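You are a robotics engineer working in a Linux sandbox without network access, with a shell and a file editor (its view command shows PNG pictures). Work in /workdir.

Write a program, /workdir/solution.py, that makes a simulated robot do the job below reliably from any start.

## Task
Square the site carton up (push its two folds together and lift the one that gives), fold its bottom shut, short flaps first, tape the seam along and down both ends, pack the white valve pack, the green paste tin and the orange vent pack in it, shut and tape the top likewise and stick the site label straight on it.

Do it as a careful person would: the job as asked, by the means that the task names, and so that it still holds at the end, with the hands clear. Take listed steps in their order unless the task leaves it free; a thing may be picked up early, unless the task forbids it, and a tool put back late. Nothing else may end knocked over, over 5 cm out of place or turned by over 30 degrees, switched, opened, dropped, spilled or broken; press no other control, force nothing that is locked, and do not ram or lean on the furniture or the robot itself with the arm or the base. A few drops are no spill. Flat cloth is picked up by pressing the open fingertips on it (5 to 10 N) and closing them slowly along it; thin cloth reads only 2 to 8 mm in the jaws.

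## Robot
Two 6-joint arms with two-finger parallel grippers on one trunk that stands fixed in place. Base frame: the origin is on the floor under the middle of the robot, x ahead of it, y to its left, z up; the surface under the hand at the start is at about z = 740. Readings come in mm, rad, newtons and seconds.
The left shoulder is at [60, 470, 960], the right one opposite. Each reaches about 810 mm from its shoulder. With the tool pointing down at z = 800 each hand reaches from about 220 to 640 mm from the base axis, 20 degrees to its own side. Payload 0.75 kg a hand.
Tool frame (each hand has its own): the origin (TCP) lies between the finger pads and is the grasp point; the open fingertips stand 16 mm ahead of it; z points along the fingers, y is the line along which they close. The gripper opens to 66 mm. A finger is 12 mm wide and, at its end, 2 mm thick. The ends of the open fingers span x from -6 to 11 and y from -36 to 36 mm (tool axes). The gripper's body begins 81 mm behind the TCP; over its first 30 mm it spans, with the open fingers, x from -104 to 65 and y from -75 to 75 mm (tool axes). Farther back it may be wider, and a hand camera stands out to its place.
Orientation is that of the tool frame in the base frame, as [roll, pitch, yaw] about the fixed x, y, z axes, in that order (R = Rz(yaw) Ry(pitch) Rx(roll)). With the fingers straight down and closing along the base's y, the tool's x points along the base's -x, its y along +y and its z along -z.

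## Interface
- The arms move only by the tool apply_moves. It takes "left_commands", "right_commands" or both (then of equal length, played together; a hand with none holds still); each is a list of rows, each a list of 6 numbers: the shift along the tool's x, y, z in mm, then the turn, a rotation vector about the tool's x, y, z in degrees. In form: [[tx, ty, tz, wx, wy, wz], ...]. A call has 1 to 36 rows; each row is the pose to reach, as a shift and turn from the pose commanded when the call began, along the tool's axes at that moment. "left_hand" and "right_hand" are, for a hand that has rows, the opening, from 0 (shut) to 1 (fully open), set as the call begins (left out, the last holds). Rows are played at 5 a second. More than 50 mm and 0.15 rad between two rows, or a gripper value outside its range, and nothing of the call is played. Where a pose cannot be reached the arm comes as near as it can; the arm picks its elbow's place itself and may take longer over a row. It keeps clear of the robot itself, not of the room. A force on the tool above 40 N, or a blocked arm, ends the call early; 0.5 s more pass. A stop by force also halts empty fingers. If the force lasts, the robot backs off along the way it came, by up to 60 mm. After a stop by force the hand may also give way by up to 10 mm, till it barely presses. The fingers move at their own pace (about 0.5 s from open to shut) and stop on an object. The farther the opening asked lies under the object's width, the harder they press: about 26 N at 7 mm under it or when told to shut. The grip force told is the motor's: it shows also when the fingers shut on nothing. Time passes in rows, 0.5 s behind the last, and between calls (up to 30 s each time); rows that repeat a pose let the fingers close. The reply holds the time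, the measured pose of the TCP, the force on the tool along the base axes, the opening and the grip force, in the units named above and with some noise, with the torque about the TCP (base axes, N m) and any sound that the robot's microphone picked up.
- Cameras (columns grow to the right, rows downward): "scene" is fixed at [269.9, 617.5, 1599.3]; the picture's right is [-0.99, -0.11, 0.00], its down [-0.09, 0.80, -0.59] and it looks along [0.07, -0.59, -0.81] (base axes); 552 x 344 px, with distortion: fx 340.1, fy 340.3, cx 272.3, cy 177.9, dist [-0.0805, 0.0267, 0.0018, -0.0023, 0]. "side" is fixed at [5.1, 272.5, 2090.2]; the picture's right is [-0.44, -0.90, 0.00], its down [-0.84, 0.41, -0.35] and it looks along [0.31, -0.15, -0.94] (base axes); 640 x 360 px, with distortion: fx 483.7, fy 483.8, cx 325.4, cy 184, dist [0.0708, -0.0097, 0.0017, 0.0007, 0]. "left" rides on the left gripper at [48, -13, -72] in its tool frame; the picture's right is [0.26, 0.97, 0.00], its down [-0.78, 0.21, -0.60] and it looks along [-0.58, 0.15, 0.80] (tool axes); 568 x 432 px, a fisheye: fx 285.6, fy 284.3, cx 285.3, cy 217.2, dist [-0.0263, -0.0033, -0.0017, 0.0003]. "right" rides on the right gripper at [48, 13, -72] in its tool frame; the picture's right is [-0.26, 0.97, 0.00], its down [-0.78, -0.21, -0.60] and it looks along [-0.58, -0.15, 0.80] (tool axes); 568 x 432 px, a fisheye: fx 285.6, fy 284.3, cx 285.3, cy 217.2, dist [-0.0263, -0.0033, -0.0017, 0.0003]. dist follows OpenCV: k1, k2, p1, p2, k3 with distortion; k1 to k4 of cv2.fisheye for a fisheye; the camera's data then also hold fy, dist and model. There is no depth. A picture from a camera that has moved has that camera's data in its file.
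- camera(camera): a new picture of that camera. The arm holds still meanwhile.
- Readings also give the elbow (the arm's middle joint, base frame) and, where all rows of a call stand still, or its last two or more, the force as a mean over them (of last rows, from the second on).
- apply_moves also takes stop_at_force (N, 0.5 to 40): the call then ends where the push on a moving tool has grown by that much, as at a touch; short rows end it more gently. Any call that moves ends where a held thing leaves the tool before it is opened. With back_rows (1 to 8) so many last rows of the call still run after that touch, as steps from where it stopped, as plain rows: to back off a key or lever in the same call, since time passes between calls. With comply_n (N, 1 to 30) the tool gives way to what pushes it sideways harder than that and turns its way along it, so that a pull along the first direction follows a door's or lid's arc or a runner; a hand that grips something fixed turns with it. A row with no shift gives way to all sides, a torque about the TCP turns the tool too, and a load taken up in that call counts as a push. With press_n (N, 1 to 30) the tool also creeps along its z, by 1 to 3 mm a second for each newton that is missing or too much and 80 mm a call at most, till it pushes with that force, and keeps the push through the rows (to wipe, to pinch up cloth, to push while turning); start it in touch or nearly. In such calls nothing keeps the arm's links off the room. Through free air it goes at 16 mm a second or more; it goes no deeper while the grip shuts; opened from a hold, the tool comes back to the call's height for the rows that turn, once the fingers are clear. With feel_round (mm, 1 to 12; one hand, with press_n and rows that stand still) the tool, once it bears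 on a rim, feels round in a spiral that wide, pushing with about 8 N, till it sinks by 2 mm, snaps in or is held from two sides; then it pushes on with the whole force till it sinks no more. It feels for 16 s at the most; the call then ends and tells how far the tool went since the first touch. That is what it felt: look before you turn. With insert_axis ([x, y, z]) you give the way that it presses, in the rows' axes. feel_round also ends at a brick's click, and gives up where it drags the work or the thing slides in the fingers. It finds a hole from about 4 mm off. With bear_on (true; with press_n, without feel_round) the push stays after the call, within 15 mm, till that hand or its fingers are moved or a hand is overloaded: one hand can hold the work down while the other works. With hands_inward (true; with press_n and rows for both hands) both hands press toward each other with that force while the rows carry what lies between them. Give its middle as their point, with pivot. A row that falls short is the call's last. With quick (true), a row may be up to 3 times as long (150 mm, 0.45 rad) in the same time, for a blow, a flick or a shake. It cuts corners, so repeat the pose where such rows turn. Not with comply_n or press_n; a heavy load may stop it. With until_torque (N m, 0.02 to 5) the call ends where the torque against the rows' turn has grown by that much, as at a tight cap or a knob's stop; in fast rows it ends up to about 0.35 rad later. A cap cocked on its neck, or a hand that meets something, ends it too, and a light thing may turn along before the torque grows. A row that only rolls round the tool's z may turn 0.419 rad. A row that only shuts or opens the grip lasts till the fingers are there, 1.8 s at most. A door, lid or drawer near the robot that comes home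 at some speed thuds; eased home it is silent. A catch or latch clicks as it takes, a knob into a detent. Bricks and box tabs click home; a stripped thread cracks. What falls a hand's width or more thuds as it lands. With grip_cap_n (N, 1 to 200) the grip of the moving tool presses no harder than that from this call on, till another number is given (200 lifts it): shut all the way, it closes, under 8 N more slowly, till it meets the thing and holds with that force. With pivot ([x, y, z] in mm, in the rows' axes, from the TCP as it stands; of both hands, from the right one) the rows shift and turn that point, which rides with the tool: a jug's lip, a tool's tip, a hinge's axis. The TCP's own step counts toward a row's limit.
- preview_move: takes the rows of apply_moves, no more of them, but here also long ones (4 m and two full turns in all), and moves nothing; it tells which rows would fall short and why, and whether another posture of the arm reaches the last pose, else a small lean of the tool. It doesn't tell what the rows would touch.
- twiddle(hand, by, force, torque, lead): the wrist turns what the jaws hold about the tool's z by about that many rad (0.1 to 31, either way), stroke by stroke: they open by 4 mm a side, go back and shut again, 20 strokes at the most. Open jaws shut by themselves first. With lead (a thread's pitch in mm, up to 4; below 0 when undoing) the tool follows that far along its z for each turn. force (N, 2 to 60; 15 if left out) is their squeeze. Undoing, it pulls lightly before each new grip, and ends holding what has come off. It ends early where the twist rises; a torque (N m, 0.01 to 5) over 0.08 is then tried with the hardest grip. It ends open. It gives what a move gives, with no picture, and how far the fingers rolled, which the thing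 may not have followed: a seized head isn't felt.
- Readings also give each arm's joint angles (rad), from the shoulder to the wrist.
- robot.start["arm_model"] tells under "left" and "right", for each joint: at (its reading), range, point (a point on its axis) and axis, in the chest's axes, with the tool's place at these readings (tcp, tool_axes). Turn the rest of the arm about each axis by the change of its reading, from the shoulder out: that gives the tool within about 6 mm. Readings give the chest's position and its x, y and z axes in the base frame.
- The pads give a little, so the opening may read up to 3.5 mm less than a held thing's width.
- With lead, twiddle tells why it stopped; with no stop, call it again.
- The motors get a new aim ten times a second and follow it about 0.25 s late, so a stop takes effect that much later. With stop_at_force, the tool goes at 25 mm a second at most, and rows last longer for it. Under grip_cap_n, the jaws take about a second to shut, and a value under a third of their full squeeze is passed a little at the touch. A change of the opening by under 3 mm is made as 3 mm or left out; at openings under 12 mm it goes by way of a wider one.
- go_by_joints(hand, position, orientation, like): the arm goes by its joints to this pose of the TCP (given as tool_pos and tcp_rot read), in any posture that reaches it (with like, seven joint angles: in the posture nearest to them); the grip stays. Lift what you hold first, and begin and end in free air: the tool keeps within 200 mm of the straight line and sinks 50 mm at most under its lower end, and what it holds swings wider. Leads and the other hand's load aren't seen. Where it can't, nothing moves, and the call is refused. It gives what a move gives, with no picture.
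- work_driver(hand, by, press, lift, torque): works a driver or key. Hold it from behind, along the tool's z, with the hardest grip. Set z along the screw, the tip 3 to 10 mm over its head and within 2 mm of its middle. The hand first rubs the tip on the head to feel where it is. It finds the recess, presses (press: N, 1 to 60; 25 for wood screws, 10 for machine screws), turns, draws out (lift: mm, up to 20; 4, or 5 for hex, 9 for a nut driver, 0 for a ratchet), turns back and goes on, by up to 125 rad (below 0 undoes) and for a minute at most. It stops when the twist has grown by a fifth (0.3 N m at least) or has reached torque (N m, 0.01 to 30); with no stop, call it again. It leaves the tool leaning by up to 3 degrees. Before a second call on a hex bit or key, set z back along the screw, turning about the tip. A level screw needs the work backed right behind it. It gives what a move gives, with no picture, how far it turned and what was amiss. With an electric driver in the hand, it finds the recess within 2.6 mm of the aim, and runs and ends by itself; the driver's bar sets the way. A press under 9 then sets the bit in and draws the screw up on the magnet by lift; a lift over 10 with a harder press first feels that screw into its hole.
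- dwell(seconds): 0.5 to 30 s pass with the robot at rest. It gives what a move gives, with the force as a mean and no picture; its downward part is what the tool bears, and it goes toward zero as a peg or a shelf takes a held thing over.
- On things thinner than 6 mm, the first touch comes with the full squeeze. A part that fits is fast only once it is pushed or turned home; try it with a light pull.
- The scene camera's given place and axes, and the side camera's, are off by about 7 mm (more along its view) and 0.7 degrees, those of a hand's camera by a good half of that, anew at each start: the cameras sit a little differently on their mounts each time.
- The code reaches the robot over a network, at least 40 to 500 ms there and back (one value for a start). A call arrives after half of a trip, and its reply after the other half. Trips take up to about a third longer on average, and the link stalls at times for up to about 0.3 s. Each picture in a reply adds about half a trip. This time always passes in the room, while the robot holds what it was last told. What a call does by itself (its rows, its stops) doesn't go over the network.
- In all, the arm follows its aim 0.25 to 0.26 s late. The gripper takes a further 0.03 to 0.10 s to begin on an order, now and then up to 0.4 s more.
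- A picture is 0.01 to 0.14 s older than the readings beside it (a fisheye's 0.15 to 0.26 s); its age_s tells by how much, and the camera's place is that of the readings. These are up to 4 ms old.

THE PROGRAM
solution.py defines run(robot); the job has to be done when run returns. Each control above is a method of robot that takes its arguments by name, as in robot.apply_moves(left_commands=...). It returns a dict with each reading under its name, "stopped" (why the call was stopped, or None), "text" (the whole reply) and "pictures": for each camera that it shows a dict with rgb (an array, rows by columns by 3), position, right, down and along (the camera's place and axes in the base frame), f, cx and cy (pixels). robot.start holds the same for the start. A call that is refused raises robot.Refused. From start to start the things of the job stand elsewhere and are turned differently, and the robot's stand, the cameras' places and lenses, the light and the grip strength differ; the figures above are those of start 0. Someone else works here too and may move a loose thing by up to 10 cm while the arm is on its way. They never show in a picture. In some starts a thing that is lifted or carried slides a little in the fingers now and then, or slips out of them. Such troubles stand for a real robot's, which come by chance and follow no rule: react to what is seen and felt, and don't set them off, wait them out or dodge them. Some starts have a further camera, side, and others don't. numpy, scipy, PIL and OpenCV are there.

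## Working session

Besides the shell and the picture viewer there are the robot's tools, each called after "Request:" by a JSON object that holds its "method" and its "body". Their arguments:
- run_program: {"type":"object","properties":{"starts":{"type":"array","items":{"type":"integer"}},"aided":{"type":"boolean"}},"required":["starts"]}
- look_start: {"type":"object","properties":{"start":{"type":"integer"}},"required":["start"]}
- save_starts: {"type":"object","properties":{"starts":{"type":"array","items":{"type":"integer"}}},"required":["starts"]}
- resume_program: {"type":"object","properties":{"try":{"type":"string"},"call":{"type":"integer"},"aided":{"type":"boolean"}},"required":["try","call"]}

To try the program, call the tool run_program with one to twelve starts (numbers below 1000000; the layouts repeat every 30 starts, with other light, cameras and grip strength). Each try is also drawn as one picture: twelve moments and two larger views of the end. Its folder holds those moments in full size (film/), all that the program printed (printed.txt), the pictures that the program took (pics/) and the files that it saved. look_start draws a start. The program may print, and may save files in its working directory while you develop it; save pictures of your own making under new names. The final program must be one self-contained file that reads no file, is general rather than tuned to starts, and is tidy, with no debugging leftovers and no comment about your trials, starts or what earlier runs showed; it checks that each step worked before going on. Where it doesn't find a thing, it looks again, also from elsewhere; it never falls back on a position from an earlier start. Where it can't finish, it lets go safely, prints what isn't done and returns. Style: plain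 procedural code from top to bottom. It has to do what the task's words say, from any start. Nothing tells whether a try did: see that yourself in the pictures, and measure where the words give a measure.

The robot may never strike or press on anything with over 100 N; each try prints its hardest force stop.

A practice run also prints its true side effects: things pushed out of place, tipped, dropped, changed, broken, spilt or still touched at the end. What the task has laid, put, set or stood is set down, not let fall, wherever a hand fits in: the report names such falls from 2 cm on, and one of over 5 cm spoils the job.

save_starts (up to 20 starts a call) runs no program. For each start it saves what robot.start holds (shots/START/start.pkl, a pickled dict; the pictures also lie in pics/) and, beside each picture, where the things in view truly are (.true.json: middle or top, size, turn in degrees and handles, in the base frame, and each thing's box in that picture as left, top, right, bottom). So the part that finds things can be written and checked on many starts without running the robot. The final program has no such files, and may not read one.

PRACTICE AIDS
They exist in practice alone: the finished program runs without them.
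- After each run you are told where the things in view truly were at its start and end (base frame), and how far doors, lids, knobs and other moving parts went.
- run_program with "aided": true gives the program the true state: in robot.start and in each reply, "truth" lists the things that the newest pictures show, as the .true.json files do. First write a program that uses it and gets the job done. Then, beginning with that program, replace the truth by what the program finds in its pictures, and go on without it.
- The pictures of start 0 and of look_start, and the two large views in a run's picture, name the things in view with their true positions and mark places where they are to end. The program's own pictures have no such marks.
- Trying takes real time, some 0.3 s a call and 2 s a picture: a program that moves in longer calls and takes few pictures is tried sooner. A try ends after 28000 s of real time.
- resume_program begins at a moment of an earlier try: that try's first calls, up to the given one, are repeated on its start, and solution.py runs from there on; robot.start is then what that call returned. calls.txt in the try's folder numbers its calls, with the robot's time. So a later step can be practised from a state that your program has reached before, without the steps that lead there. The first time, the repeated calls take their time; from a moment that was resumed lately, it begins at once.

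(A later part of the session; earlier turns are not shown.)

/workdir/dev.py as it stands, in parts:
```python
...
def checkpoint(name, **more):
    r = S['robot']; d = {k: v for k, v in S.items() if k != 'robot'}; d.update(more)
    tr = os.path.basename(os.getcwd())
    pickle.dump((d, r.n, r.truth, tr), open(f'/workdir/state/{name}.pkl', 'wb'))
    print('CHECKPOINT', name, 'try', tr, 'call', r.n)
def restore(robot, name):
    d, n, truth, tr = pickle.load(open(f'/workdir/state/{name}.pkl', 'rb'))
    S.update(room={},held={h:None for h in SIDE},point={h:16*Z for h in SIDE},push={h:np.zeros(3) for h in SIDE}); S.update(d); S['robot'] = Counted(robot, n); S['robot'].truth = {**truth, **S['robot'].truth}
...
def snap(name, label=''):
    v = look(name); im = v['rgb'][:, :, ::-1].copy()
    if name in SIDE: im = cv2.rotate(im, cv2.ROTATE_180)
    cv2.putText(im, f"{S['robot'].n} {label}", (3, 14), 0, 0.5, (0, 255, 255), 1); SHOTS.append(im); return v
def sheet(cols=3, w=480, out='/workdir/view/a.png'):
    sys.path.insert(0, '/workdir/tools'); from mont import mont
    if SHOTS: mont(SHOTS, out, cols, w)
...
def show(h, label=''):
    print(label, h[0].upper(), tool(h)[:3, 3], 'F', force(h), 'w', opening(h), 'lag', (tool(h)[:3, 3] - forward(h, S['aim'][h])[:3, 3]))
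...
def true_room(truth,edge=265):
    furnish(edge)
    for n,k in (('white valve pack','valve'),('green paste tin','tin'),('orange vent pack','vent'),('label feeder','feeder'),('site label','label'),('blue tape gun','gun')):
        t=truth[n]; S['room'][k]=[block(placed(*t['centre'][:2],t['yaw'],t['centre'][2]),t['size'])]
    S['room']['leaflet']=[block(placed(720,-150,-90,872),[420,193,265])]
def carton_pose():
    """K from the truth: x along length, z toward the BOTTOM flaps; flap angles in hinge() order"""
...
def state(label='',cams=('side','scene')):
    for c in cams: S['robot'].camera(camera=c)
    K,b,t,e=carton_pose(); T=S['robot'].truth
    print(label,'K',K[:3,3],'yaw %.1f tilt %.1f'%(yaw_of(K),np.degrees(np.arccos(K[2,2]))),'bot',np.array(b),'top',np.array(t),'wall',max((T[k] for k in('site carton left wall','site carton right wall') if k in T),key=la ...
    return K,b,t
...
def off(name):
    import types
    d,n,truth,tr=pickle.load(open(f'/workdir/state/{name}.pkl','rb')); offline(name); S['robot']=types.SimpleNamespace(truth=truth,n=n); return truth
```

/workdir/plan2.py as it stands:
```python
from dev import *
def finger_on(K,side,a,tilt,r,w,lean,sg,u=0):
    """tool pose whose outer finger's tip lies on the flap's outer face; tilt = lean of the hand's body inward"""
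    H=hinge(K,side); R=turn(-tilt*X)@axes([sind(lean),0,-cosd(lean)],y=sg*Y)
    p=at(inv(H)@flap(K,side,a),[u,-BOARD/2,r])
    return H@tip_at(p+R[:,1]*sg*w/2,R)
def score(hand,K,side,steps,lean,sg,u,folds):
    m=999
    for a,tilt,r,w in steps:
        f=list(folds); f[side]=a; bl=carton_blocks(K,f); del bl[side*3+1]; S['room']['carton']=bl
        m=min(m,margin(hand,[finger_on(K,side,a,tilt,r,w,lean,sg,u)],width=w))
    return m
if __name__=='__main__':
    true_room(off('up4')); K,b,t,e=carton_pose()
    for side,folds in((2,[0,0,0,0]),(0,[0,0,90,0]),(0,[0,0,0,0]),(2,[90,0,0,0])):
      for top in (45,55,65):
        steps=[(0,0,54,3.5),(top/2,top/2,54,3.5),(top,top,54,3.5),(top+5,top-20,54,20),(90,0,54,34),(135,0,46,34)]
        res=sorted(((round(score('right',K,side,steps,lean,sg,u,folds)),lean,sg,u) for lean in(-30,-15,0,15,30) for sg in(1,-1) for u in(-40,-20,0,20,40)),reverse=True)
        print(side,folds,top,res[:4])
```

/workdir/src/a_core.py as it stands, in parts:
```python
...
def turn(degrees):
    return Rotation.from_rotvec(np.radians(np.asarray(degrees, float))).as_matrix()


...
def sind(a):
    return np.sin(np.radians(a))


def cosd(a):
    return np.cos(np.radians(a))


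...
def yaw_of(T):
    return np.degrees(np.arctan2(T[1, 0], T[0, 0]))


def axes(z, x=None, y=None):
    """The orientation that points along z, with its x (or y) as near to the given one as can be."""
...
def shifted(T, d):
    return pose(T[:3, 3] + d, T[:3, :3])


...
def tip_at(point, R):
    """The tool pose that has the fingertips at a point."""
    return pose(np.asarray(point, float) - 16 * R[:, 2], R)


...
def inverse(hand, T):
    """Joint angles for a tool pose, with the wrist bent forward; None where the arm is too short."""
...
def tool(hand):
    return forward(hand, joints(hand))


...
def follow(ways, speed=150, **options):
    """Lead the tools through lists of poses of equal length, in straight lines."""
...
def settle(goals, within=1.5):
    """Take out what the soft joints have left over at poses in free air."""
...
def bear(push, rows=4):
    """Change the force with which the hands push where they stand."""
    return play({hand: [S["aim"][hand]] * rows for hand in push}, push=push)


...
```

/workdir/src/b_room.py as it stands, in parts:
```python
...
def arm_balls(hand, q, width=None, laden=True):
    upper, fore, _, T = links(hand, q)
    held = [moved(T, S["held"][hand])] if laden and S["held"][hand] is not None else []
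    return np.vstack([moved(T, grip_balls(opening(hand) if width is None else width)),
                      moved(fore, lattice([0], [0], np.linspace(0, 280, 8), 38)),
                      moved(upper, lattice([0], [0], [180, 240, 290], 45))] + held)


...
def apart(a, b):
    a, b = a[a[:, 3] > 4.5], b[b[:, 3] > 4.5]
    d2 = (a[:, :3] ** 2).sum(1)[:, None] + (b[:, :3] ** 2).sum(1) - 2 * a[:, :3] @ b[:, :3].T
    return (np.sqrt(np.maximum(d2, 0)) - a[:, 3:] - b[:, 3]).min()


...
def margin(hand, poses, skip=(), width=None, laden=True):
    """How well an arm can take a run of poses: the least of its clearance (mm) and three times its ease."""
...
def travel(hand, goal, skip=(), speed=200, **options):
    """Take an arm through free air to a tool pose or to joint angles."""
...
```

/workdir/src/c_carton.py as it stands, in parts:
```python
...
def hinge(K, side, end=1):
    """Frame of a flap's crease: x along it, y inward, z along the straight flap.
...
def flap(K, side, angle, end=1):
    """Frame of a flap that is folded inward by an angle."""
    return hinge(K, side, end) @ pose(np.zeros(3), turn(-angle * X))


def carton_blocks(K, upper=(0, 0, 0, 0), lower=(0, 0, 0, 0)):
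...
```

Request:
{"method": "resume_program", "body": {"try": "025_start4", "call": 162, "aided": true}}

```text
start 4: the program ran to its end; ended at 408 s after 71 calls; force stops 0; side effects: none; picture: runs/028_start4/film.png
truly, at the start (base frame, mm): site carton middle [415.0, -75.0, 742.0], turned -90.0 degrees; white valve pack middle [558.0, 272.0, 759.0], turned -89.0 degrees; site carton inside top [370.0, -75.0, 818.0], turned -90.0 degrees; green paste tin middle [315.0, 92.0, 758.0], turned 2.0 degrees; orange vent pack middle [402.0, 265.0, 756.0], turned -163.0 degrees; site label middle [530.0, 150.0, 815.0], turned -90.0 degrees; label feeder middle [556.0, 150.0, 777.0], turned -90.0 degrees; site carton left bottom flap middle [330.0, -40.0, 748.0], turned to 0.0 degrees (shut 90.0, open 0.0); site carton front bottom flap middle [326.0, -75.0, 742.0], turned to 0.0 degrees (shut 90.0, open 0.0); site carton back bottom flap middle [326.0, -225.0, 751.0], turned to 0.0 degrees (shut 90.0, open 0.0); site carton left wall middle [415.0, -40.0, 748.0], turned to 2.0 degrees (shut 90.0, open 0.0); site carton right bottom flap middle [330.0, -260.0, 744.0], turned to -0.0 degrees (shut 90.0, open 0.0); site carton back wall middle [415.0, -225.0, 751.0], turned to 178.0 degrees (shut 90.0, open 0.0); site carton right wall middle [415.0, -260.0, 744.0], turned to 2.0 degrees (shut 90.0, open 0.0); site carton left top flap middle [500.0, -40.0, 748.0], turned to 0.0 degrees (shut 90.0, open 0.0); site carton front top flap middle [504.0, -75.0, 742.0], turned to 0.0 degrees (shut 90.0, open 0.0)
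truly, at the end (base frame, mm): site carton middle [357.0, -222.0, 866.0], turned -28.0 degrees; white valve pack middle [558.0, 272.0, 759.0], turned -89.0 degrees; site carton inside top [393.0, -155.0, 911.0], turned -28.0 degrees; green paste tin middle [315.0, 125.0, 758.0], turned 9.0 degrees; orange vent pack middle [402.0, 265.0, 756.0], turned -163.0 degrees; site label middle [530.0, 151.0, 815.0], turned -91.0 degrees; site carton back bottom flap middle [435.0, -91.0, 955.0], turned to 0.6 degrees (shut 90.0, open 0.0); site carton right bottom flap middle [463.0, -191.0, 924.0], turned to 74.1 degrees (shut 90.0, open 0.0); site carton front bottom flap middle [357.0, -222.0, 955.0], turned to 0.6 degrees (shut 90.0, open 0.0); site carton left bottom flap middle [329.0, -122.0, 924.0], turned to 73.1 degrees (shut 90.0, open 0.0); site carton back wall middle [435.0, -90.0, 866.0], turned to 92.5 degrees (shut 90.0, open 0.0); site carton right wall middle [494.0, -210.0, 866.0], turned to 87.5 degrees (shut 90.0, open 0.0); site carton left wall middle [298.0, -103.0, 866.0], turned to 87.5 degrees (shut 90.0, open 0.0); site carton back top flap middle [437.0, -87.0, 778.0], turned to -5.6 degrees (shut 90.0, open 0.0); site carton right top flap middle [494.0, -210.0, 781.0], turned to 0.4 degrees (shut 90.0, open 0.0); site carton front top flap middle [357.0, -222.0, 778.0], turned to 1.3 degrees (shut 90.0, open 0.0)
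truly, parts that move: site carton left bottom flap turns from 90 (shut) to 0 (open) degrees: 0 at the start, 0 to 127.9 on the way, 73.1 at the end; site carton front bottom flap turns from 90 (shut) to 0 (open) degrees: 0 at the start, 0 to 1.1 on the way, 0.6 at the end; site carton back bottom flap turns from 90 (shut) to 0 (open) degrees: 0 at the start, 0 to 1.2 on the way, 0.6 at the end; site carton left wall turns from 90 (shut) to 0 (open) degrees: 2 at the start, 2 to 89.4 on the way, 87.5 at the end; site carton right bottom flap turns from 90 (shut) to 0 (open) degrees: -0 at the start, -0 to 138.9 on the way, 74.1 at the end; site carton back wall turns from 90 (shut) to 0 (open) degrees: 178 at the start, 90.6 to 178 on the way, 92.5 at the end; site carton right wall turns from 90 (shut) to 0 (open) degrees: 2 at the start, 2 to 89.4 on the way, 87.5 at the end; site carton left top flap turns from 90 (shut) to 0 (open) degrees: 0 at the start, 0 to 12.1 on the way, 12.1 at the end
74.8 -118.   911.6] F [-0.1  1.5  6.2] w 33.7 lag [0. 0. 0.]
  released K [ 403.3 -161.1  866.4] yaw -30.4 tilt 0.2 bot [ 0.2  1.2 63.6  1. ] top [ 0.4 -6.2 12.1  1.1] wall 87.6 err 2 
at 135 K [ 403.3 -161.2  866.4] yaw -30.5 tilt 0.3 bot [  0.2   1.2 127.9   1. ] top [ 0.4 -6.1 12.1  1.1] wall 87.5 err 2 
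 R [ 369.6 -115.3  900. ] F [ 1.9 -1.1  6.5] w 33.7 lag [0. 0. 0.]
  released K [ 397.6 -157.3  866.3] yaw -29.8 tilt 0.2 bot [ 0.2  1.2 82.5  1. ] top [ 0.4 -6.1 12.1  1.1] wall 87.5 err 3 
at 150 K [ 387.4 -148.8  866.4] yaw -29.0 tilt 0.2 bot [  0.2   1.2 127.8   1. ] top [ 0.4 -6.  12.1  1. ] wall 87.5 err 2 
 R [ 359.6 -107.6  893.9] F [ 2.3 -0.2  5. ] w 33.7 lag [0. 0. 0.]
  released K [ 385.1 -148.   866.3] yaw -28.6 tilt 0.2 bot [ 0.2  1.2 92.6  1. ] top [ 0.4 -6.  12.1  1. ] wall 87.4 err 3 
clear K [ 385.  -148.   866.4] yaw -28.6 tilt 0.3 bot [ 0.2  1.2 79.6  1. ] top [ 0.4 -6.  12.1  1. ] wall 87.5 err 2 
start K [ 385.  -148.   866.4] yaw -28.6 tilt 0.3 bot [ 0.2  1.2 79.6  1. ] top [ 0.4 -6.  12.1  1. ] wall 87.5 err 2 
w 2.6
pinched K [ 385.1 -147.8  866.3] yaw -28.3 tilt 0.0 bot [-0.   1.2 73.2  1. ] top [ 0.4 -6.  12.1  1. ] wall 87.7 err 3 
at 53 K [ 386.4 -149.6  866.3] yaw -26.8 tilt 0.1 bot [51.   1.1 73.2  0.6] top [ 0.4 -4.8 12.1  0.9] wall 87.7 err 2 
 R [ 450.5 -152.5  954. ] F [ 0.6 -0.2  4. ] w 2.6 lag [0. 0. 0.]
at 57 K [ 383.9 -149.2  866.4] yaw -26.5 tilt 0.1 bot [47.   1.1 73.1  0.6] top [ 0.4 -4.9 12.1  1. ] wall 88.8 err 1 
at 62 K [ 382.6 -148.   866.3] yaw -26.9 tilt 0.1 bot [56.4  0.9 73.1  0.6] top [ 0.4 -4.6 12.1  0.9] wall 87.5 err 3 
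at 72 K [ 381.6 -148.3  866.4] yaw -27.1 tilt 0.1 bot [77.2  0.6 73.1  0.6] top [ 0.4 -5.  12.1  1.3] wall 87.7 err 3 
at 90 K [ 380.7 -148.4  866.3] yaw -26.8 tilt 0.1 bot [91.4  0.6 73.1  0.6] top [ 0.4 -5.  12.1  1.4] wall 88.1 err 2 
 R [ 436.1 -146.9  931.2] F [-4.6 -4.9  2.7] w 34.0 lag [0. 0. 0.]
at 140 K [ 382.6 -149.1  868.8] yaw -27.1 tilt 1.3 bot [138.9   0.6  73.1   0.6] top [ 0.4 -4.9 12.1  1.3] wall 87.4 err 2 
 R [ 446.2 -149.6  893.7] F [-7.5 -3.4  3.5] w 33.3 lag [0. 0. 0.]
  released K [ 396.1 -156.3  866.4] yaw -29.4 tilt 0.1 bot [84.7  0.6 73.1  0.6] top [ 0.4 -5.6 12.1  1.3] wall 87.5 err 3 
clear K [ 396.1 -156.3  866.4] yaw -29.4 tilt 0.1 bot [74.1  0.6 73.1  0.6] top [ 0.4 -5.6 12.1  1.3] wall 87.5 err 3 
later K [ 396.1 -156.3  866.4] yaw -29.4 tilt 0.1 bot [74.1  0.6 73.1  0.6] top [ 0.4 -5.6 12.1  1.3] wall 87.5 err 3 
CHECKPOINT sh4 try 028_start4 call 233
```

```bash
cd /workdir && head -22 runs/028_start4/printed.txt
```

```text
start K [ 400.  -168.   866.2] yaw -34.8 tilt 0.1 bot [0.2 1.2 1.3 1.1] top [ 0.4 -6.9 12.1  1.1] wall 88.7 err 1 
w 2.6
pinched K [ 400.2 -168.1  866.3] yaw -34.7 tilt 0.2 bot [0.2 1.2 0.7 1.1] top [ 0.4 -6.8 12.1  1. ] wall 88.8 err 1 
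at 53 K [ 405.9 -171.4  866.5] yaw -34.1 tilt 0.2 bot [ 0.2  1.2 49.3  1.1] top [ 0.4 -6.8 12.1  1. ] wall 89.4 err 1 
 R [ 367.5 -114.8  955.3] F [-8.8 -4.3 -0.6] w 2.6 lag [0. 0. 0.]
at 57 K [ 410.4 -173.3  866.4] yaw -34.5 tilt 0.1 bot [ 0.2  1.2 43.5  1.1] top [ 0.4 -6.5 12.1  1. ] wall 89.3 err 1 
at 62 K [ 411.7 -173.2  866.4] yaw -34.5 tilt 0.0 bot [ 0.2  1.2 51.9  1.1] top [ 0.4 -5.7 12.1  0.6] wall 89.4 err 1 
at 72 K [ 411.8 -173.2  866.4] yaw -34.5 tilt 0.1 bot [ 0.2  1.2 68.5  1.1] top [ 0.4 -5.7 12.1  0.6] wall 89.4 err 1 
at 90 K [ 413.7 -170.9  866.4] yaw -34.5 tilt 0.0 bot [ 0.2  1.2 65.9  1.1] top [ 0.4 -3.2 12.1 -1.9] wall 89.2 err 1 
 R [ 377.3 -116.3  947.3] F [-1.2  1.9 18.9] w 34.0 lag [0. 0. 0.]
at 90 K [ 414.1 -178.3  866.3] yaw -35.3 tilt 0.3 bot [  0.2   1.2 117.7   1.1] top [ 0.4 -6.7 12.1  1.7] wall 87.1 err 2 
 R [ 383.8 -132.7  909.8] F [0.3 0.8 5.1] w 33.7 lag [0. 0. 0.]
  released K [ 404.  -161.3  866.3] yaw -30.5 tilt 0.2 bot [ 0.2  1.2 54.3  1. ] top [ 0.4 -6.7 12.1  1.2] wall 87.6 err 2 
at 115 K [ 404.  -160.4  866.4] yaw -30.7 tilt 0.3 bot [  0.2   1.2 113.9   1. ] top [ 0.4 -6.1 12.1  1.1] wall 87.4 err 2 
 R [ 374.8 -118.   911.6] F [-0.1  1.5  6.2] w 33.7 lag [0. 0. 0.]
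  released K [ 403.3 -161.1  866.4] yaw -30.4 tilt 0.2 bot [ 0.2  1.2 63.6  1. ] top [ 0.4 -6.2 12.1  1.1] wall 87.6 err 2 
at 135 K [ 403.3 -161.2  866.4] yaw -30.5 tilt 0.3 bot [  0.2   1.2 127.9   1. ] top [ 0.4 -6.1 12.1  1.1] wall 87.5 err 2 
 R [ 369.6 -115.3  900. ] F [ 1.9 -1.1  6.5] w 33.7 lag [0. 0. 0.]
  released K [ 397.6 -157.3  866.3] yaw -29.8 tilt 0.2 bot [ 0.2  1.2 82.5  1. ] top [ 0.4 -6.1 12.1  1.1] wall 87.5 err 3 
at 150 K [ 387.4 -148.8  866.4] yaw -29.0 tilt 0.2 bot [  0.2   1.2 127.8   1. ] top [ 0.4 -6.  12.1  1. ] wall 87.5 err 2 
 R [ 359.6 -107.6  893.9] F [ 2.3 -0.2  5. ] w 33.7 lag [0. 0. 0.]
  released K [ 385.1 -148.   866.3] yaw -28.6 tilt 0.2 bot [ 0.2  1.2 92.6  1. ] top [ 0.4 -6.  12.1  1. ] wall 87.4 err 3 
```

View /workdir/view/a.png

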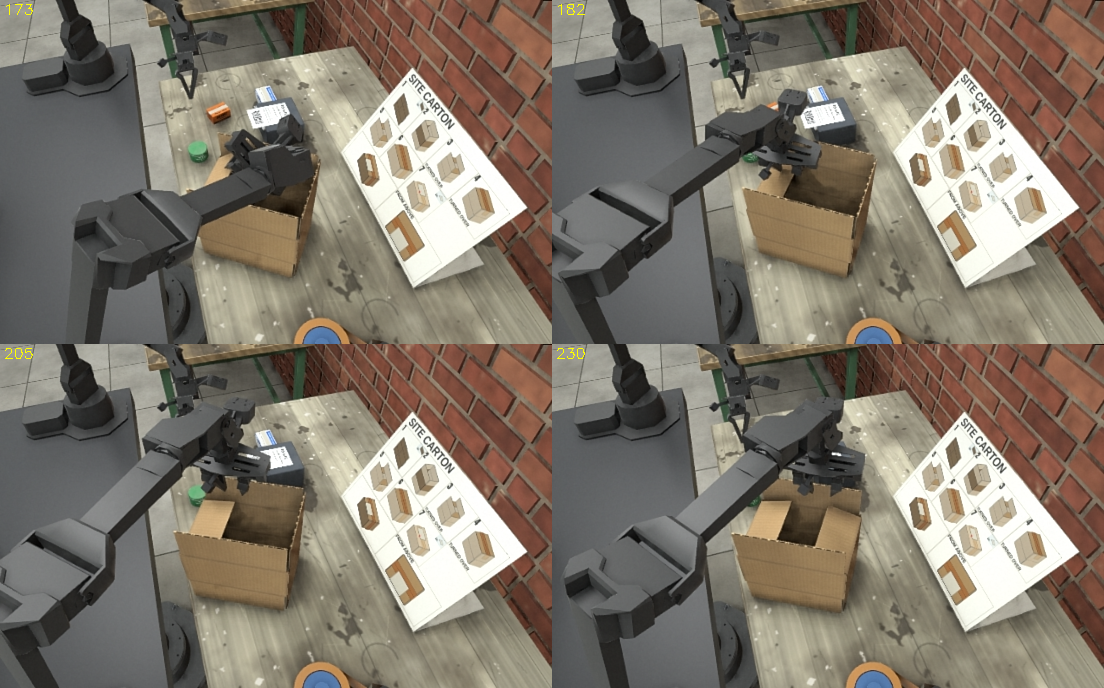

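```bash
cd /workdir
cat > plan3.py <<'E'
from plan2 import *
def on_flap(K,side,a,kx,r,off=2):
    H=flap(K,side,a); u=kx*(H[:3,0]@K[:3,0]); return at(H,[u,-BOARD/2-off,r])
def Lway(K,A,kx,tl,ti,sg,off=2):
    return [tip_at(on_flap(K,1,a,kx,60,off),K[:3,:3]@turn(-ti*(1-a/90)*X)@axes([sind(tl),0,-cosd(tl)],y=sg*Y)) for a in A]
def Rway(K,A,kx,ti,sg,off=5):
    return [tip_at(on_flap(K,3,a,kx,np.interp(a,[0,90],[60,45]),off),K[:3,:3]@axes([0,sind(ti),-cosd(ti)],y=sg*X)) for a in A]
def Lhold(K,kx,tl,sg,ky=0,dz=0):
    return K@tip_at([kx,ky,HEIGHT/2+3+dz],axes([sind(tl),0,-cosd(tl)],y=sg*Y))
if __name__=='__main__':
    true_room(off('sh4')); K,b,t,e=carton_pose(); print(K[:3,3],yaw_of(K),b); A=[0,30,60,90]; del S['room']['carton']
    for kx in(-70,-50):
      for tl in (30,40,50):
        for sg in(1,-1):
            W=Lway(K,A,kx,tl,20,sg)+[Lhold(K,kx,tl,sg)]; m=margin('left',W,width=0)
            best=[]
            for ti in(30,45):
              for s2 in(1,-1):
                V=Rway(K,A+[90],kx+15,ti,s2); m2=margin('right',V,width=44)
                ap=min(apart(arm_balls('left',inverse('left',a),w),arm_balls('right',inverse('right',c),44)) for a,c,w in zip(W,V,[0,0,0,0,36])) if min(m,m2)>-50 else -99
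                best.append((round(min(m2,ap)),round(m2),ti,s2))
            print(kx,tl,sg,round(m),sorted(best,reverse=True)[:2])
E
python plan3.py
```

```text
[ 396.1 -156.3  866.4] -29.39720047137499 [74.1, 0.6, 73.1, 0.6]
-70 30 1 25 [(12, 21, 45, 1), (12, 21, 45, -1)]
-70 30 -1 25 [(12, 21, 45, 1), (12, 21, 45, -1)]
-70 40 1 49 [(11, 21, 45, 1), (11, 21, 45, -1)]
-70 40 -1 49 [(11, 21, 45, 1), (11, 21, 45, -1)]
-70 50 1 44 [(14, 21, 45, 1), (14, 21, 45, -1)]
-70 50 -1 44 [(14, 21, 45, 1), (14, 21, 45, -1)]
-50 30 1 2 [(12, 29, 45, 1), (12, 29, 45, -1)]
-50 30 -1 2 [(12, 29, 45, 1), (12, 29, 45, -1)]
-50 40 1 38 [(11, 29, 45, 1), (11, 29, 45, -1)]
-50 40 -1 38 [(11, 29, 45, 1), (11, 29, 45, -1)]
-50 50 1 45 [(14, 29, 45, 1), (14, 29, 45, -1)]
-50 50 -1 45 [(14, 29, 45, 1), (14, 29, 45, -1)]
```

```bash
cd /workdir && cat > solution.py <<'E'
import sys; sys.path.insert(0,'/workdir')
from plan3 import *
def run(robot):
    restore(robot,'sh4')
    K,b,t=state('start'); S['room']['carton']=carton_blocks(K,b,t); kx=-60
    L=lambda A,off=2: Lway(K,A,kx,40,20,-1,off); R=lambda A,off=5: Rway(K,A,kx+15,45,1,off)
    travel('right',R([0],25)[0],grip={'right':44}); travel('left',L([0],25)[0],grip={'left':0})
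    settle({'left':L([0],25)[0],'right':R([0],25)[0]}); a0=0
    for top in (10,25,45,70,88):
        A=np.linspace(a0,top,4); follow({'left':L(A),'right':R(A)},40); state(f'at {top}',['side']); show('left'); show('right'); a0=top
        if top in(25,88): snap('scene')
    follow({'left':[Lhold(K,kx,40,-1)]},40,grip={'left':36}); bear({'left':-8*Z}); state('L across',['side']); show('left')
    follow({'right':[shifted(tool('right'),40*Z-30*K[:3,1])]},60); K,b,t=state('R off'); snap('scene'); snap('left'); show('left')
    checkpoint('lg4')
    sheet(2,552)
E
```

```text
(no output)
```

Request:
{"method": "resume_program", "body": {"try": "028_start4", "call": 233, "aided": true}}

```text
start 4: the program ran to its end; ended at 450 s after 29 calls; force stops 0; side effects: site carton back bottom is still touched; picture: runs/029_start4/film.png
truly, at the start (base frame, mm): site carton middle [415.0, -75.0, 742.0], turned -90.0 degrees; white valve pack middle [558.0, 272.0, 759.0], turned -89.0 degrees; site carton inside top [370.0, -75.0, 818.0], turned -90.0 degrees; green paste tin middle [315.0, 92.0, 758.0], turned 2.0 degrees; orange vent pack middle [402.0, 265.0, 756.0], turned -163.0 degrees; site label middle [530.0, 150.0, 815.0], turned -90.0 degrees; label feeder middle [556.0, 150.0, 777.0], turned -90.0 degrees; site carton left bottom flap middle [330.0, -40.0, 748.0], turned to 0.0 degrees (shut 90.0, open 0.0); site carton front bottom flap middle [326.0, -75.0, 742.0], turned to 0.0 degrees (shut 90.0, open 0.0); site carton back bottom flap middle [326.0, -225.0, 751.0], turned to 0.0 degrees (shut 90.0, open 0.0); site carton left wall middle [415.0, -40.0, 748.0], turned to 2.0 degrees (shut 90.0, open 0.0); site carton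 right bottom flap middle [330.0, -260.0, 744.0], turned to -0.0 degrees (shut 90.0, open 0.0); site carton back wall middle [415.0, -225.0, 751.0], turned to 178.0 degrees (shut 90.0, open 0.0); site carton right wall middle [415.0, -260.0, 744.0], turned to 2.0 degrees (shut 90.0, open 0.0); site carton left top flap middle [500.0, -40.0, 748.0], turned to 0.0 degrees (shut 90.0, open 0.0); site carton front top flap middle [504.0, -75.0, 742.0], turned to 0.0 degrees (shut 90.0, open 0.0)
truly, at the end (base frame, mm): site carton middle [435.0, -225.0, 866.0], turned -30.0 degrees; white valve pack middle [558.0, 272.0, 759.0], turned -89.0 degrees; site carton inside top [474.0, -159.0, 911.0], turned -30.0 degrees; green paste tin middle [315.0, 125.0, 758.0], turned 9.0 degrees; orange vent pack middle [402.0, 265.0, 756.0], turned -163.0 degrees; site label middle [530.0, 151.0, 815.0], turned -91.0 degrees; site carton back bottom flap middle [512.0, -97.0, 955.0], turned to 6.7 degrees (shut 90.0, open 0.0); site carton front bottom flap middle [435.0, -224.0, 955.0], turned to 1.5 degrees (shut 90.0, open 0.0); site carton left bottom flap middle [410.0, -121.0, 924.0], turned to 73.2 degrees (shut 90.0, open 0.0); site carton back wall middle [514.0, -93.0, 866.0], turned to 90.8 degrees (shut 90.0, open 0.0); site carton left wall middle [378.0, -102.0, 866.0], turned to 89.2 degrees (shut 90.0, open 0.0); site carton right bottom flap middle [540.0, -197.0, 924.0], turned to 74.0 degrees (shut 90.0, open 0.0); site carton back top flap middle [516.0, -90.0, 778.0], turned to -6.0 degrees (shut 90.0, open 0.0); site carton front top flap middle [436.0, -224.0, 778.0], turned to 2.2 degrees (shut 90.0, open 0.0); site carton right wall middle [571.0, -216.0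, 866.0], turned to 89.2 degrees (shut 90.0, open 0.0); site carton right top flap middle [571.0, -216.0, 781.0], turned to 0.4 degrees (shut 90.0, open 0.0)
truly, parts that move: site carton left bottom flap turns from 90 (shut) to 0 (open) degrees: 0 at the start, 0 to 127.9 on the way, 73.2 at the end; site carton front bottom flap turns from 90 (shut) to 0 (open) degrees: 0 at the start, 0 to 9.7 on the way, 1.5 at the end; site carton back bottom flap turns from 90 (shut) to 0 (open) degrees: 0 at the start, 0 to 9.9 on the way, 6.7 at the end; site carton left wall turns from 90 (shut) to 0 (open) degrees: 2 at the start, 2 to 89.9 on the way, 89.2 at the end; site carton right bottom flap turns from 90 (shut) to 0 (open) degrees: -0 at the start, -0 to 138.9 on the way, 74 at the end; site carton back wall turns from 90 (shut) to 0 (open) degrees: 178 at the start, 90.1 to 178 on the way, 90.8 at the end; site carton right wall turns from 90 (shut) to 0 (open) degrees: 2 at the start, 2 to 89.9 on the way, 89.2 at the end; site carton left top flap turns from 90 (shut) to 0 (open) degrees: 0 at the start, 0 to 12.1 on the way, 12 at the end
start K [ 396.1 -156.3  866.4] yaw -29.4 tilt 0.1 bot [74.1  0.6 73.1  0.6] top [ 0.4 -5.6 12.1  1.3] wall 87.5 err 3 
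at 10 K [ 405.5 -152.7  866.4] yaw -29.6 tilt 0.0 bot [74.1  6.1 73.1  5.7] top [ 0.4 -5.6 12.1  1.2] wall 88.9 err 1 
 L [381.7 -50.7 993.9] F [-3.9 13.1 -1.7] w 0.0 lag [0. 0. 0.]
 R [ 315.4 -210.6  980.5] F [-4.9 -7.2 -1.4] w 43.7 lag [0. 0. 0.]
at 25 K [ 420.5 -151.7  866.4] yaw -29.0 tilt 0.1 bot [74.3  9.9 73.3  9.6] top [ 0.4 -4.9 12.1  0.1] wall 89.9 err 1 
 L [392.5 -53.7 994.2] F [-2.8 21.8  5.3] w 0.0 lag [0. 0. 0.]
 R [ 323.5 -201.4  980.6] F [-10.3 -15.9   2.3] w 43.7 lag [0. 0. 0.]
  [call 247 stopped: stopped in row 9 (left hand): the arm was blocked (hand on something outside); the commanded pose is ]
at 45 K [ 432.2 -150.2  866.6] yaw -29.6 tilt 0.1 bot [74.1  9.5 73.4  8.3] top [ 0.4 -3.2 12.1 -1.4] wall 89.9 err 1 
 L [405.6 -51.1 994.6] F [ 6.4 -9.4  4.2] w 0.0 lag [0. 0. 0.]
 R [ 328.8 -197.9  974. ] F [ 3.7  2.6 -0.7] w 43.7 lag [0. 0. 0.]
  [call 249 stopped: stopped in row 13 (left hand): the arm was blocked (hand on something outside); the commanded pose i ]
at 70 K [ 451.7 -147.6  866.5] yaw -30.8 tilt 0.2 bot [74.   9.3 73.2  6.8] top [ 0.4 -4.2 12.1 -1.3] wall 89.9 err 1 
 L [427.  -47.3 995.6] F [ 5.4 -9.8  4.4] w 0.0 lag [0. 0. 0.]
 R [ 337.5 -190.9  961.7] F [ 2.4  1.4 -2.3] w 43.7 lag [0. 0. 0.]
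  [call 251 stopped: stopped in row 15 (left hand): the arm was blocked (hand on something outside); the commanded pose i ]
at 88 K [ 461.1 -145.3  866.4] yaw -31.4 tilt 0.0 bot [74.   9.1 73.2  5.4] top [ 0.4 -4.6 12.1 -1. ] wall 89.8 err 1 
 L [437.4 -44.7 996.6] F [ 1.4 -0.2  1.8] w 0.0 lag [0. 0. 0.]
 R [ 341.4 -186.5  956.5] F [1.  0.3 1. ] w 43.7 lag [0. 0. 0.]
  [call 254 stopped: stopped in row 14 (left hand): the arm was blocked (hand on something outside); the commanded pose i ]
L across K [ 475.8 -157.1  866.4] yaw -30.9 tilt 0.1 bot [74.   8.6 73.2  5.1] top [ 0.4 -4.6 12.   1.1] wall 89.6 err 1 
 L [457.1 -38.  996.2] F [ 6.9 -9.   4.2] w 35.5 lag [ 1.2  0.9 -0. ]
R off K [ 474.6 -159.1  866.4] yaw -30.7 tilt 0.1 bot [74.   6.8 73.2  1.5] top [ 0.4 -6.  12.   2.2] wall 89.2 err 1 
 L [457.1 -38.3 996.3] F [ 6.5 -8.9  4.2] w 35.5 lag [1.2 0.6 0.1]
CHECKPOINT lg4 try 029_start4 call 262
```

```bash
cd /workdir
cat > plan4.py <<'E'
from plan3 import *
def pincer(K,side,a,lean,sg,u,inner=32,w=40):
    """inner fingertip on the flap (inner mm from the crease), outer finger outside the wall"""
    H=hinge(K,side); R=axes([sind(lean),0,-cosd(lean)],y=sg*Y)
    return H@tip_at([u,inner-w/2,inner/np.tan(np.radians(a))+BOARD/2/sind(a)],R)
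def best_pincer(hand,K,side,folds):
    res=[]
    for lean in(-30,-20,-10,0,10,20,30):
      for sg in(1,-1):
        for u in(-40,-20,0,20,40):
            bl=carton_blocks(K,folds); del bl[side*3:side*3+2]; S['room']['carton']=bl
            res.append((round(margin(hand,[pincer(K,side,a,lean,sg,u) for a in(60,135)],width=40)),lean,sg,u))
    return sorted(res,reverse=True)
if __name__=='__main__':
    true_room(off('sh4')); K,b,t,e=carton_pose()
    for side in(0,2): print(best_pincer('right',K,side,b)[:5])
E
python plan4.py
```

```text
[(19, 20, 1, 40), (19, -20, -1, -40), (13, 10, 1, 20), (13, -10, -1, -20), (11, 10, 1, 40)]
[(19, -20, -1, -40), (13, -10, -1, -20), (11, -10, -1, -40), (7, -30, -1, -40), (5, 0, -1, -40)]
```

```bash
cd /workdir && cat > solution.py <<'E'
import sys; sys.path.insert(0,'/workdir')
from plan4 import *
def run(robot):
    restore(robot,'sh4'); h='right'
    for side,lean,sg,u,prog in((0,20,1,35,((132,0),(132,5),(132,25),(140,25))),(2,-20,-1,-35,((132,0),(132,0),(132,0),(142,0),(150,0)))):
        K,b,t=state('start'); S['room']['carton']=carton_blocks(K,b,t)
        P=lambda a: pincer(K,side,a,lean,sg,u)
        travel(h,shifted(P(60),20*Z),grip={h:40}); settle({h:shifted(P(60),20*Z)})
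        for top,wait in prog:
            follow({h:[P(top)]},50)
            if wait: S['robot'].dwell(seconds=wait)
            state(f'at {top} {wait}',['side']); show(h)
            follow({h:[P(60)]},50); state('  released',['side'])
        follow({h:[shifted(tool(h),80*Z)]},80)
    S['robot'].dwell(seconds=30); state('later')
    checkpoint('sh4b')
E
```

```text
(no output)
```

Request:
{"method": "resume_program", "body": {"try": "028_start4", "call": 233, "aided": true}}

```text
start 4: the program ran to its end; ended at 554 s after 54 calls; force stops 1, the hardest at 40 N; side effects: none; picture: runs/030_start4/film.png
truly, at the start (base frame, mm): site carton middle [415.0, -75.0, 742.0], turned -90.0 degrees; white valve pack middle [558.0, 272.0, 759.0], turned -89.0 degrees; site carton inside top [370.0, -75.0, 818.0], turned -90.0 degrees; green paste tin middle [315.0, 92.0, 758.0], turned 2.0 degrees; orange vent pack middle [402.0, 265.0, 756.0], turned -163.0 degrees; site label middle [530.0, 150.0, 815.0], turned -90.0 degrees; label feeder middle [556.0, 150.0, 777.0], turned -90.0 degrees; site carton left bottom flap middle [330.0, -40.0, 748.0], turned to 0.0 degrees (shut 90.0, open 0.0); site carton front bottom flap middle [326.0, -75.0, 742.0], turned to 0.0 degrees (shut 90.0, open 0.0); site carton back bottom flap middle [326.0, -225.0, 751.0], turned to 0.0 degrees (shut 90.0, open 0.0); site carton left wall middle [415.0, -40.0, 748.0], turned to 2.0 degrees (shut 90.0, open 0.0); site carton right bottom flap middle [330.0, -260.0, 744.0], turned to -0.0 degrees (shut 90.0, open 0.0); site carton back wall middle [415.0, -225.0, 751.0], turned to 178.0 degrees (shut 90.0, open 0.0); site carton right wall middle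 [415.0, -260.0, 744.0], turned to 2.0 degrees (shut 90.0, open 0.0); site carton left top flap middle [500.0, -40.0, 748.0], turned to 0.0 degrees (shut 90.0, open 0.0); site carton front top flap middle [504.0, -75.0, 742.0], turned to 0.0 degrees (shut 90.0, open 0.0)
truly, at the end (base frame, mm): site carton middle [335.0, -211.0, 866.0], turned -29.0 degrees; white valve pack middle [558.0, 272.0, 759.0], turned -89.0 degrees; site carton inside top [372.0, -144.0, 911.0], turned -29.0 degrees; green paste tin middle [315.0, 125.0, 758.0], turned 9.0 degrees; orange vent pack middle [402.0, 265.0, 756.0], turned -163.0 degrees; site label middle [530.0, 151.0, 815.0], turned -91.0 degrees; site carton left bottom flap middle [309.0, -110.0, 920.0], turned to 79.2 degrees (shut 90.0, open 0.0); site carton back bottom flap middle [415.0, -80.0, 955.0], turned to 0.4 degrees (shut 90.0, open 0.0); site carton front bottom flap middle [335.0, -210.0, 955.0], turned to 0.4 degrees (shut 90.0, open 0.0); site carton left wall middle [277.0, -91.0, 866.0], turned to 87.4 degrees (shut 90.0, open 0.0); site carton back wall middle [415.0, -80.0, 866.0], turned to 92.6 degrees (shut 90.0, open 0.0); site carton right bottom flap middle [441.0, -180.0, 924.0], turned to 73.6 degrees (shut 90.0, open 0.0); site carton left top flap middle [284.0, -95.0, 782.0], turned to 12.0 degrees (shut 90.0, open 0.0); site carton right wall middle [473.0, -200.0, 866.0], turned to 87.4 degrees (shut 90.0, open 0.0); site carton back top flap middle [416.0, -79.0, 778.0], turned to -1.9 degrees (shut 90.0, open 0.0); label feeder middle [556.0, 151.0, 777.0], turned -91.0 degrees
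truly, parts that move: site carton left bottom flap turns from 90 (shut) to 0 (open) degrees: 0 at the start, 0 to 136.5 on the way, 79.2 at the end; site carton front bottom flap turns from 90 (shut) to 0 (open) degrees: 0 at the start, 0 to 0.6 on the way, 0.4 at the end; site carton back bottom flap turns from 90 (shut) to 0 (open) degrees: 0 at the start, 0 to 0.6 on the way, 0.4 at the end; site carton left wall turns from 90 (shut) to 0 (open) degrees: 2 at the start, 2 to 87.9 on the way, 87.4 at the end; site carton right bottom flap turns from 90 (shut) to 0 (open) degrees: -0 at the start, -0 to 127 on the way, 73.6 at the end; site carton back wall turns from 90 (shut) to 0 (open) degrees: 178 at the start, 92.1 to 178 on the way, 92.6 at the end; site carton right wall turns from 90 (shut) to 0 (open) degrees: 2 at the start, 2 to 87.9 on the way, 87.4 at the end; site carton left top flap turns from 90 (shut) to 0 (open) degrees: 0 at the start, 0 to 12.1 on the way, 12 at the end
12.1 -1.4] wall 87.5 err 2 
 R [ 509.1 -180.1  928.3] F [ 1.7  0.8 21.9] w 39.6 lag [0. 0. 0.]
  released K [ 397.2 -157.9  866.4] yaw -30.9 tilt 0.1 bot [86.5  0.6 73.   0.6] top [ 0.4 -4.4 12.1  1.8] wall 87.5 err 3 
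at 140 25 K [ 426.2 -167.6  886.6] yaw -30.9 tilt 12.6 bot [107.1   0.6  73.    0.6] top [ 0.3  1.3 12.1 -3.1] wall 87.4 err 3 
 R [ 521.6 -191.9  925.2] F [ 4.7 -5.7 29.1] w 40.7 lag [0. 0. 0.]
  released K [ 394.2 -153.2  866.4] yaw -30.9 tilt 0.2 bot [89.2  0.6 73.   0.5] top [ 0.3 -3.2 12.1  0.2] wall 87.4 err 2 
start K [ 383.9 -148.   866.4] yaw -30.6 tilt 0.2 bot [74.1  0.6 72.9  0.5] top [ 0.3 -3.6 12.1  0.4] wall 87.5 err 2 
at 132 0 K [ 384.2 -147.9  866.4] yaw -30.6 tilt 0.2 bot [ 74.    0.6 128.3   0.5] top [ 0.3 -2.6 12.   0.4] wall 87.8 err 2 
 R [312.8 -69.8 907.9] F [1.6 0.4 6.7] w 39.6 lag [0. 0. 0.]
  released K [ 380.2 -147.   866.4] yaw -29.5 tilt 0.2 bot [74.   0.6 75.4  0.5] top [ 0.3 -3.3 12.   1. ] wall 87.5 err 3 
at 132 0 K [ 384.3 -136.2  869.1] yaw -29.9 tilt 2.0 bot [74.   0.6 94.4  0.5] top [ 0.3  3.  12.  -1.3] wall 87.4 err 3 
 R [318.5 -61.8 931.1] F [ 0.3  0.4 30.5] w 39.6 lag [0. 0. 0.]
  released K [ 376.6 -152.4  866.4] yaw -28.8 tilt 0.1 bot [74.   0.6 89.7  0.5] top [ 0.3 -3.9 12.   2.1] wall 87.4 err 2 
at 132 0 K [ 382.6 -145.2  866.4] yaw -30.5 tilt 0.2 bot [ 73.8   0.6 136.5   0.4] top [ 0.3 -2.4 12.   0.1] wall 87.4 err 2 
 R [315.6 -63.6 918.4] F [-1.3 -1.3  8.7] w 39.6 lag [0. 0. 0.]
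  released K [ 379.6 -150.3  876.1] yaw -28.5 tilt 5.5 bot [ 73.8   0.6 126.1   0.4] top [ 0.3 -2.6 12.   0.3] wall 87.4 err 3 
at 142 0 K [ 381.2 -142.2  866.4] yaw -29.2 tilt 0.2 bot [ 73.8   0.6 135.9   0.4] top [ 0.3 -0.7 12.   0.3] wall 87.7 err 2 
 R [312.5 -70.4 894.4] F [1.9 1.8 5.1] w 40.0 lag [0. 0. 0.]
  released K [ 377.7 -141.7  866.4] yaw -29.1 tilt 0.2 bot [73.7  0.6 80.6  0.4] top [ 0.3 -1.8 12.   0.4] wall 87.4 err 2 
  [call 280 stopped: stopped in row 9 (right hand): the force on the tool passed its limit at 40 N (the readings are from ]
at 150 0 K [ 384.2 -128.   871.6] yaw -29.7 tilt 4.6 bot [73.7  0.4 93.9  0.4] top [ 0.3  3.  12.  -1.4] wall 87.4 err 3 
 R [321.2 -56.2 935. ] F [-1.1 -2.9  2.5] w 39.6 lag [0. 0. 0.]
  released K [ 374.7 -145.6  866.4] yaw -30.1 tilt 0.2 bot [73.6  0.4 79.2  0.4] top [ 0.3 -1.9 12.  -0.3] wall 87.4 err 3 
later K [ 375.  -145.8  866.4] yaw -29.9 tilt 0.3 bot [73.6  0.4 79.2  0.4] top [ 0.3 -1.9 12.  -0.3] wall 87.4 err 3 
CHECKPOINT sh4b try 030_start4 call 287
```

```bash
cd /workdir && head -11 runs/030_start4/printed.txt
```

```text
start K [ 396.1 -156.3  866.4] yaw -29.4 tilt 0.1 bot [74.1  0.6 73.1  0.6] top [ 0.4 -5.6 12.1  1.3] wall 87.5 err 3 
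at 132 0 K [ 396.5 -155.5  866.3] yaw -29.5 tilt 0.1 bot [127.    0.6  73.1   0.6] top [ 0.4 -4.9 12.1  0.8] wall 87.4 err 3 
 R [ 498.  -177.4  910. ] F [1.3 0.  6.8] w 39.6 lag [0. 0. 0.]
  released K [ 399.4 -157.1  866.4] yaw -30.7 tilt 0.1 bot [76.7  0.6 73.1  0.6] top [ 0.4 -5.1 12.1  1. ] wall 87.5 err 2 
at 132 5 K [ 399.6 -156.9  866.3] yaw -30.6 tilt 0.2 bot [126.6   0.6  73.1   0.6] top [ 0.4 -4.8 12.1  1. ] wall 87.5 err 2 
 R [ 498.9 -179.6  908.3] F [0.9 1.2 6.9] w 39.6 lag [0. 0. 0.]
  released K [ 401.2 -159.1  866.3] yaw -30.6 tilt 0.1 bot [76.5  0.6 73.   0.6] top [ 0.4 -5.  12.1  1.1] wall 87.7 err 2 
at 132 25 K [ 412.9 -157.8  873.7] yaw -30.6 tilt 4.2 bot [100.2   0.6  73.    0.6] top [ 0.4  0.7 12.1 -1.4] wall 87.5 err 2 
 R [ 509.1 -180.1  928.3] F [ 1.7  0.8 21.9] w 39.6 lag [0. 0. 0.]
  released K [ 397.2 -157.9  866.4] yaw -30.9 tilt 0.1 bot [86.5  0.6 73.   0.6] top [ 0.4 -4.4 12.1  1.8] wall 87.5 err 3 
at 140 25 K [ 426.2 -167.6  886.6] yaw -30.9 tilt 12.6 bot [107.1   0.6  73.    0.6] top [ 0.3  1.3 12.1 -3.1] wall 87.4 err 3 
```

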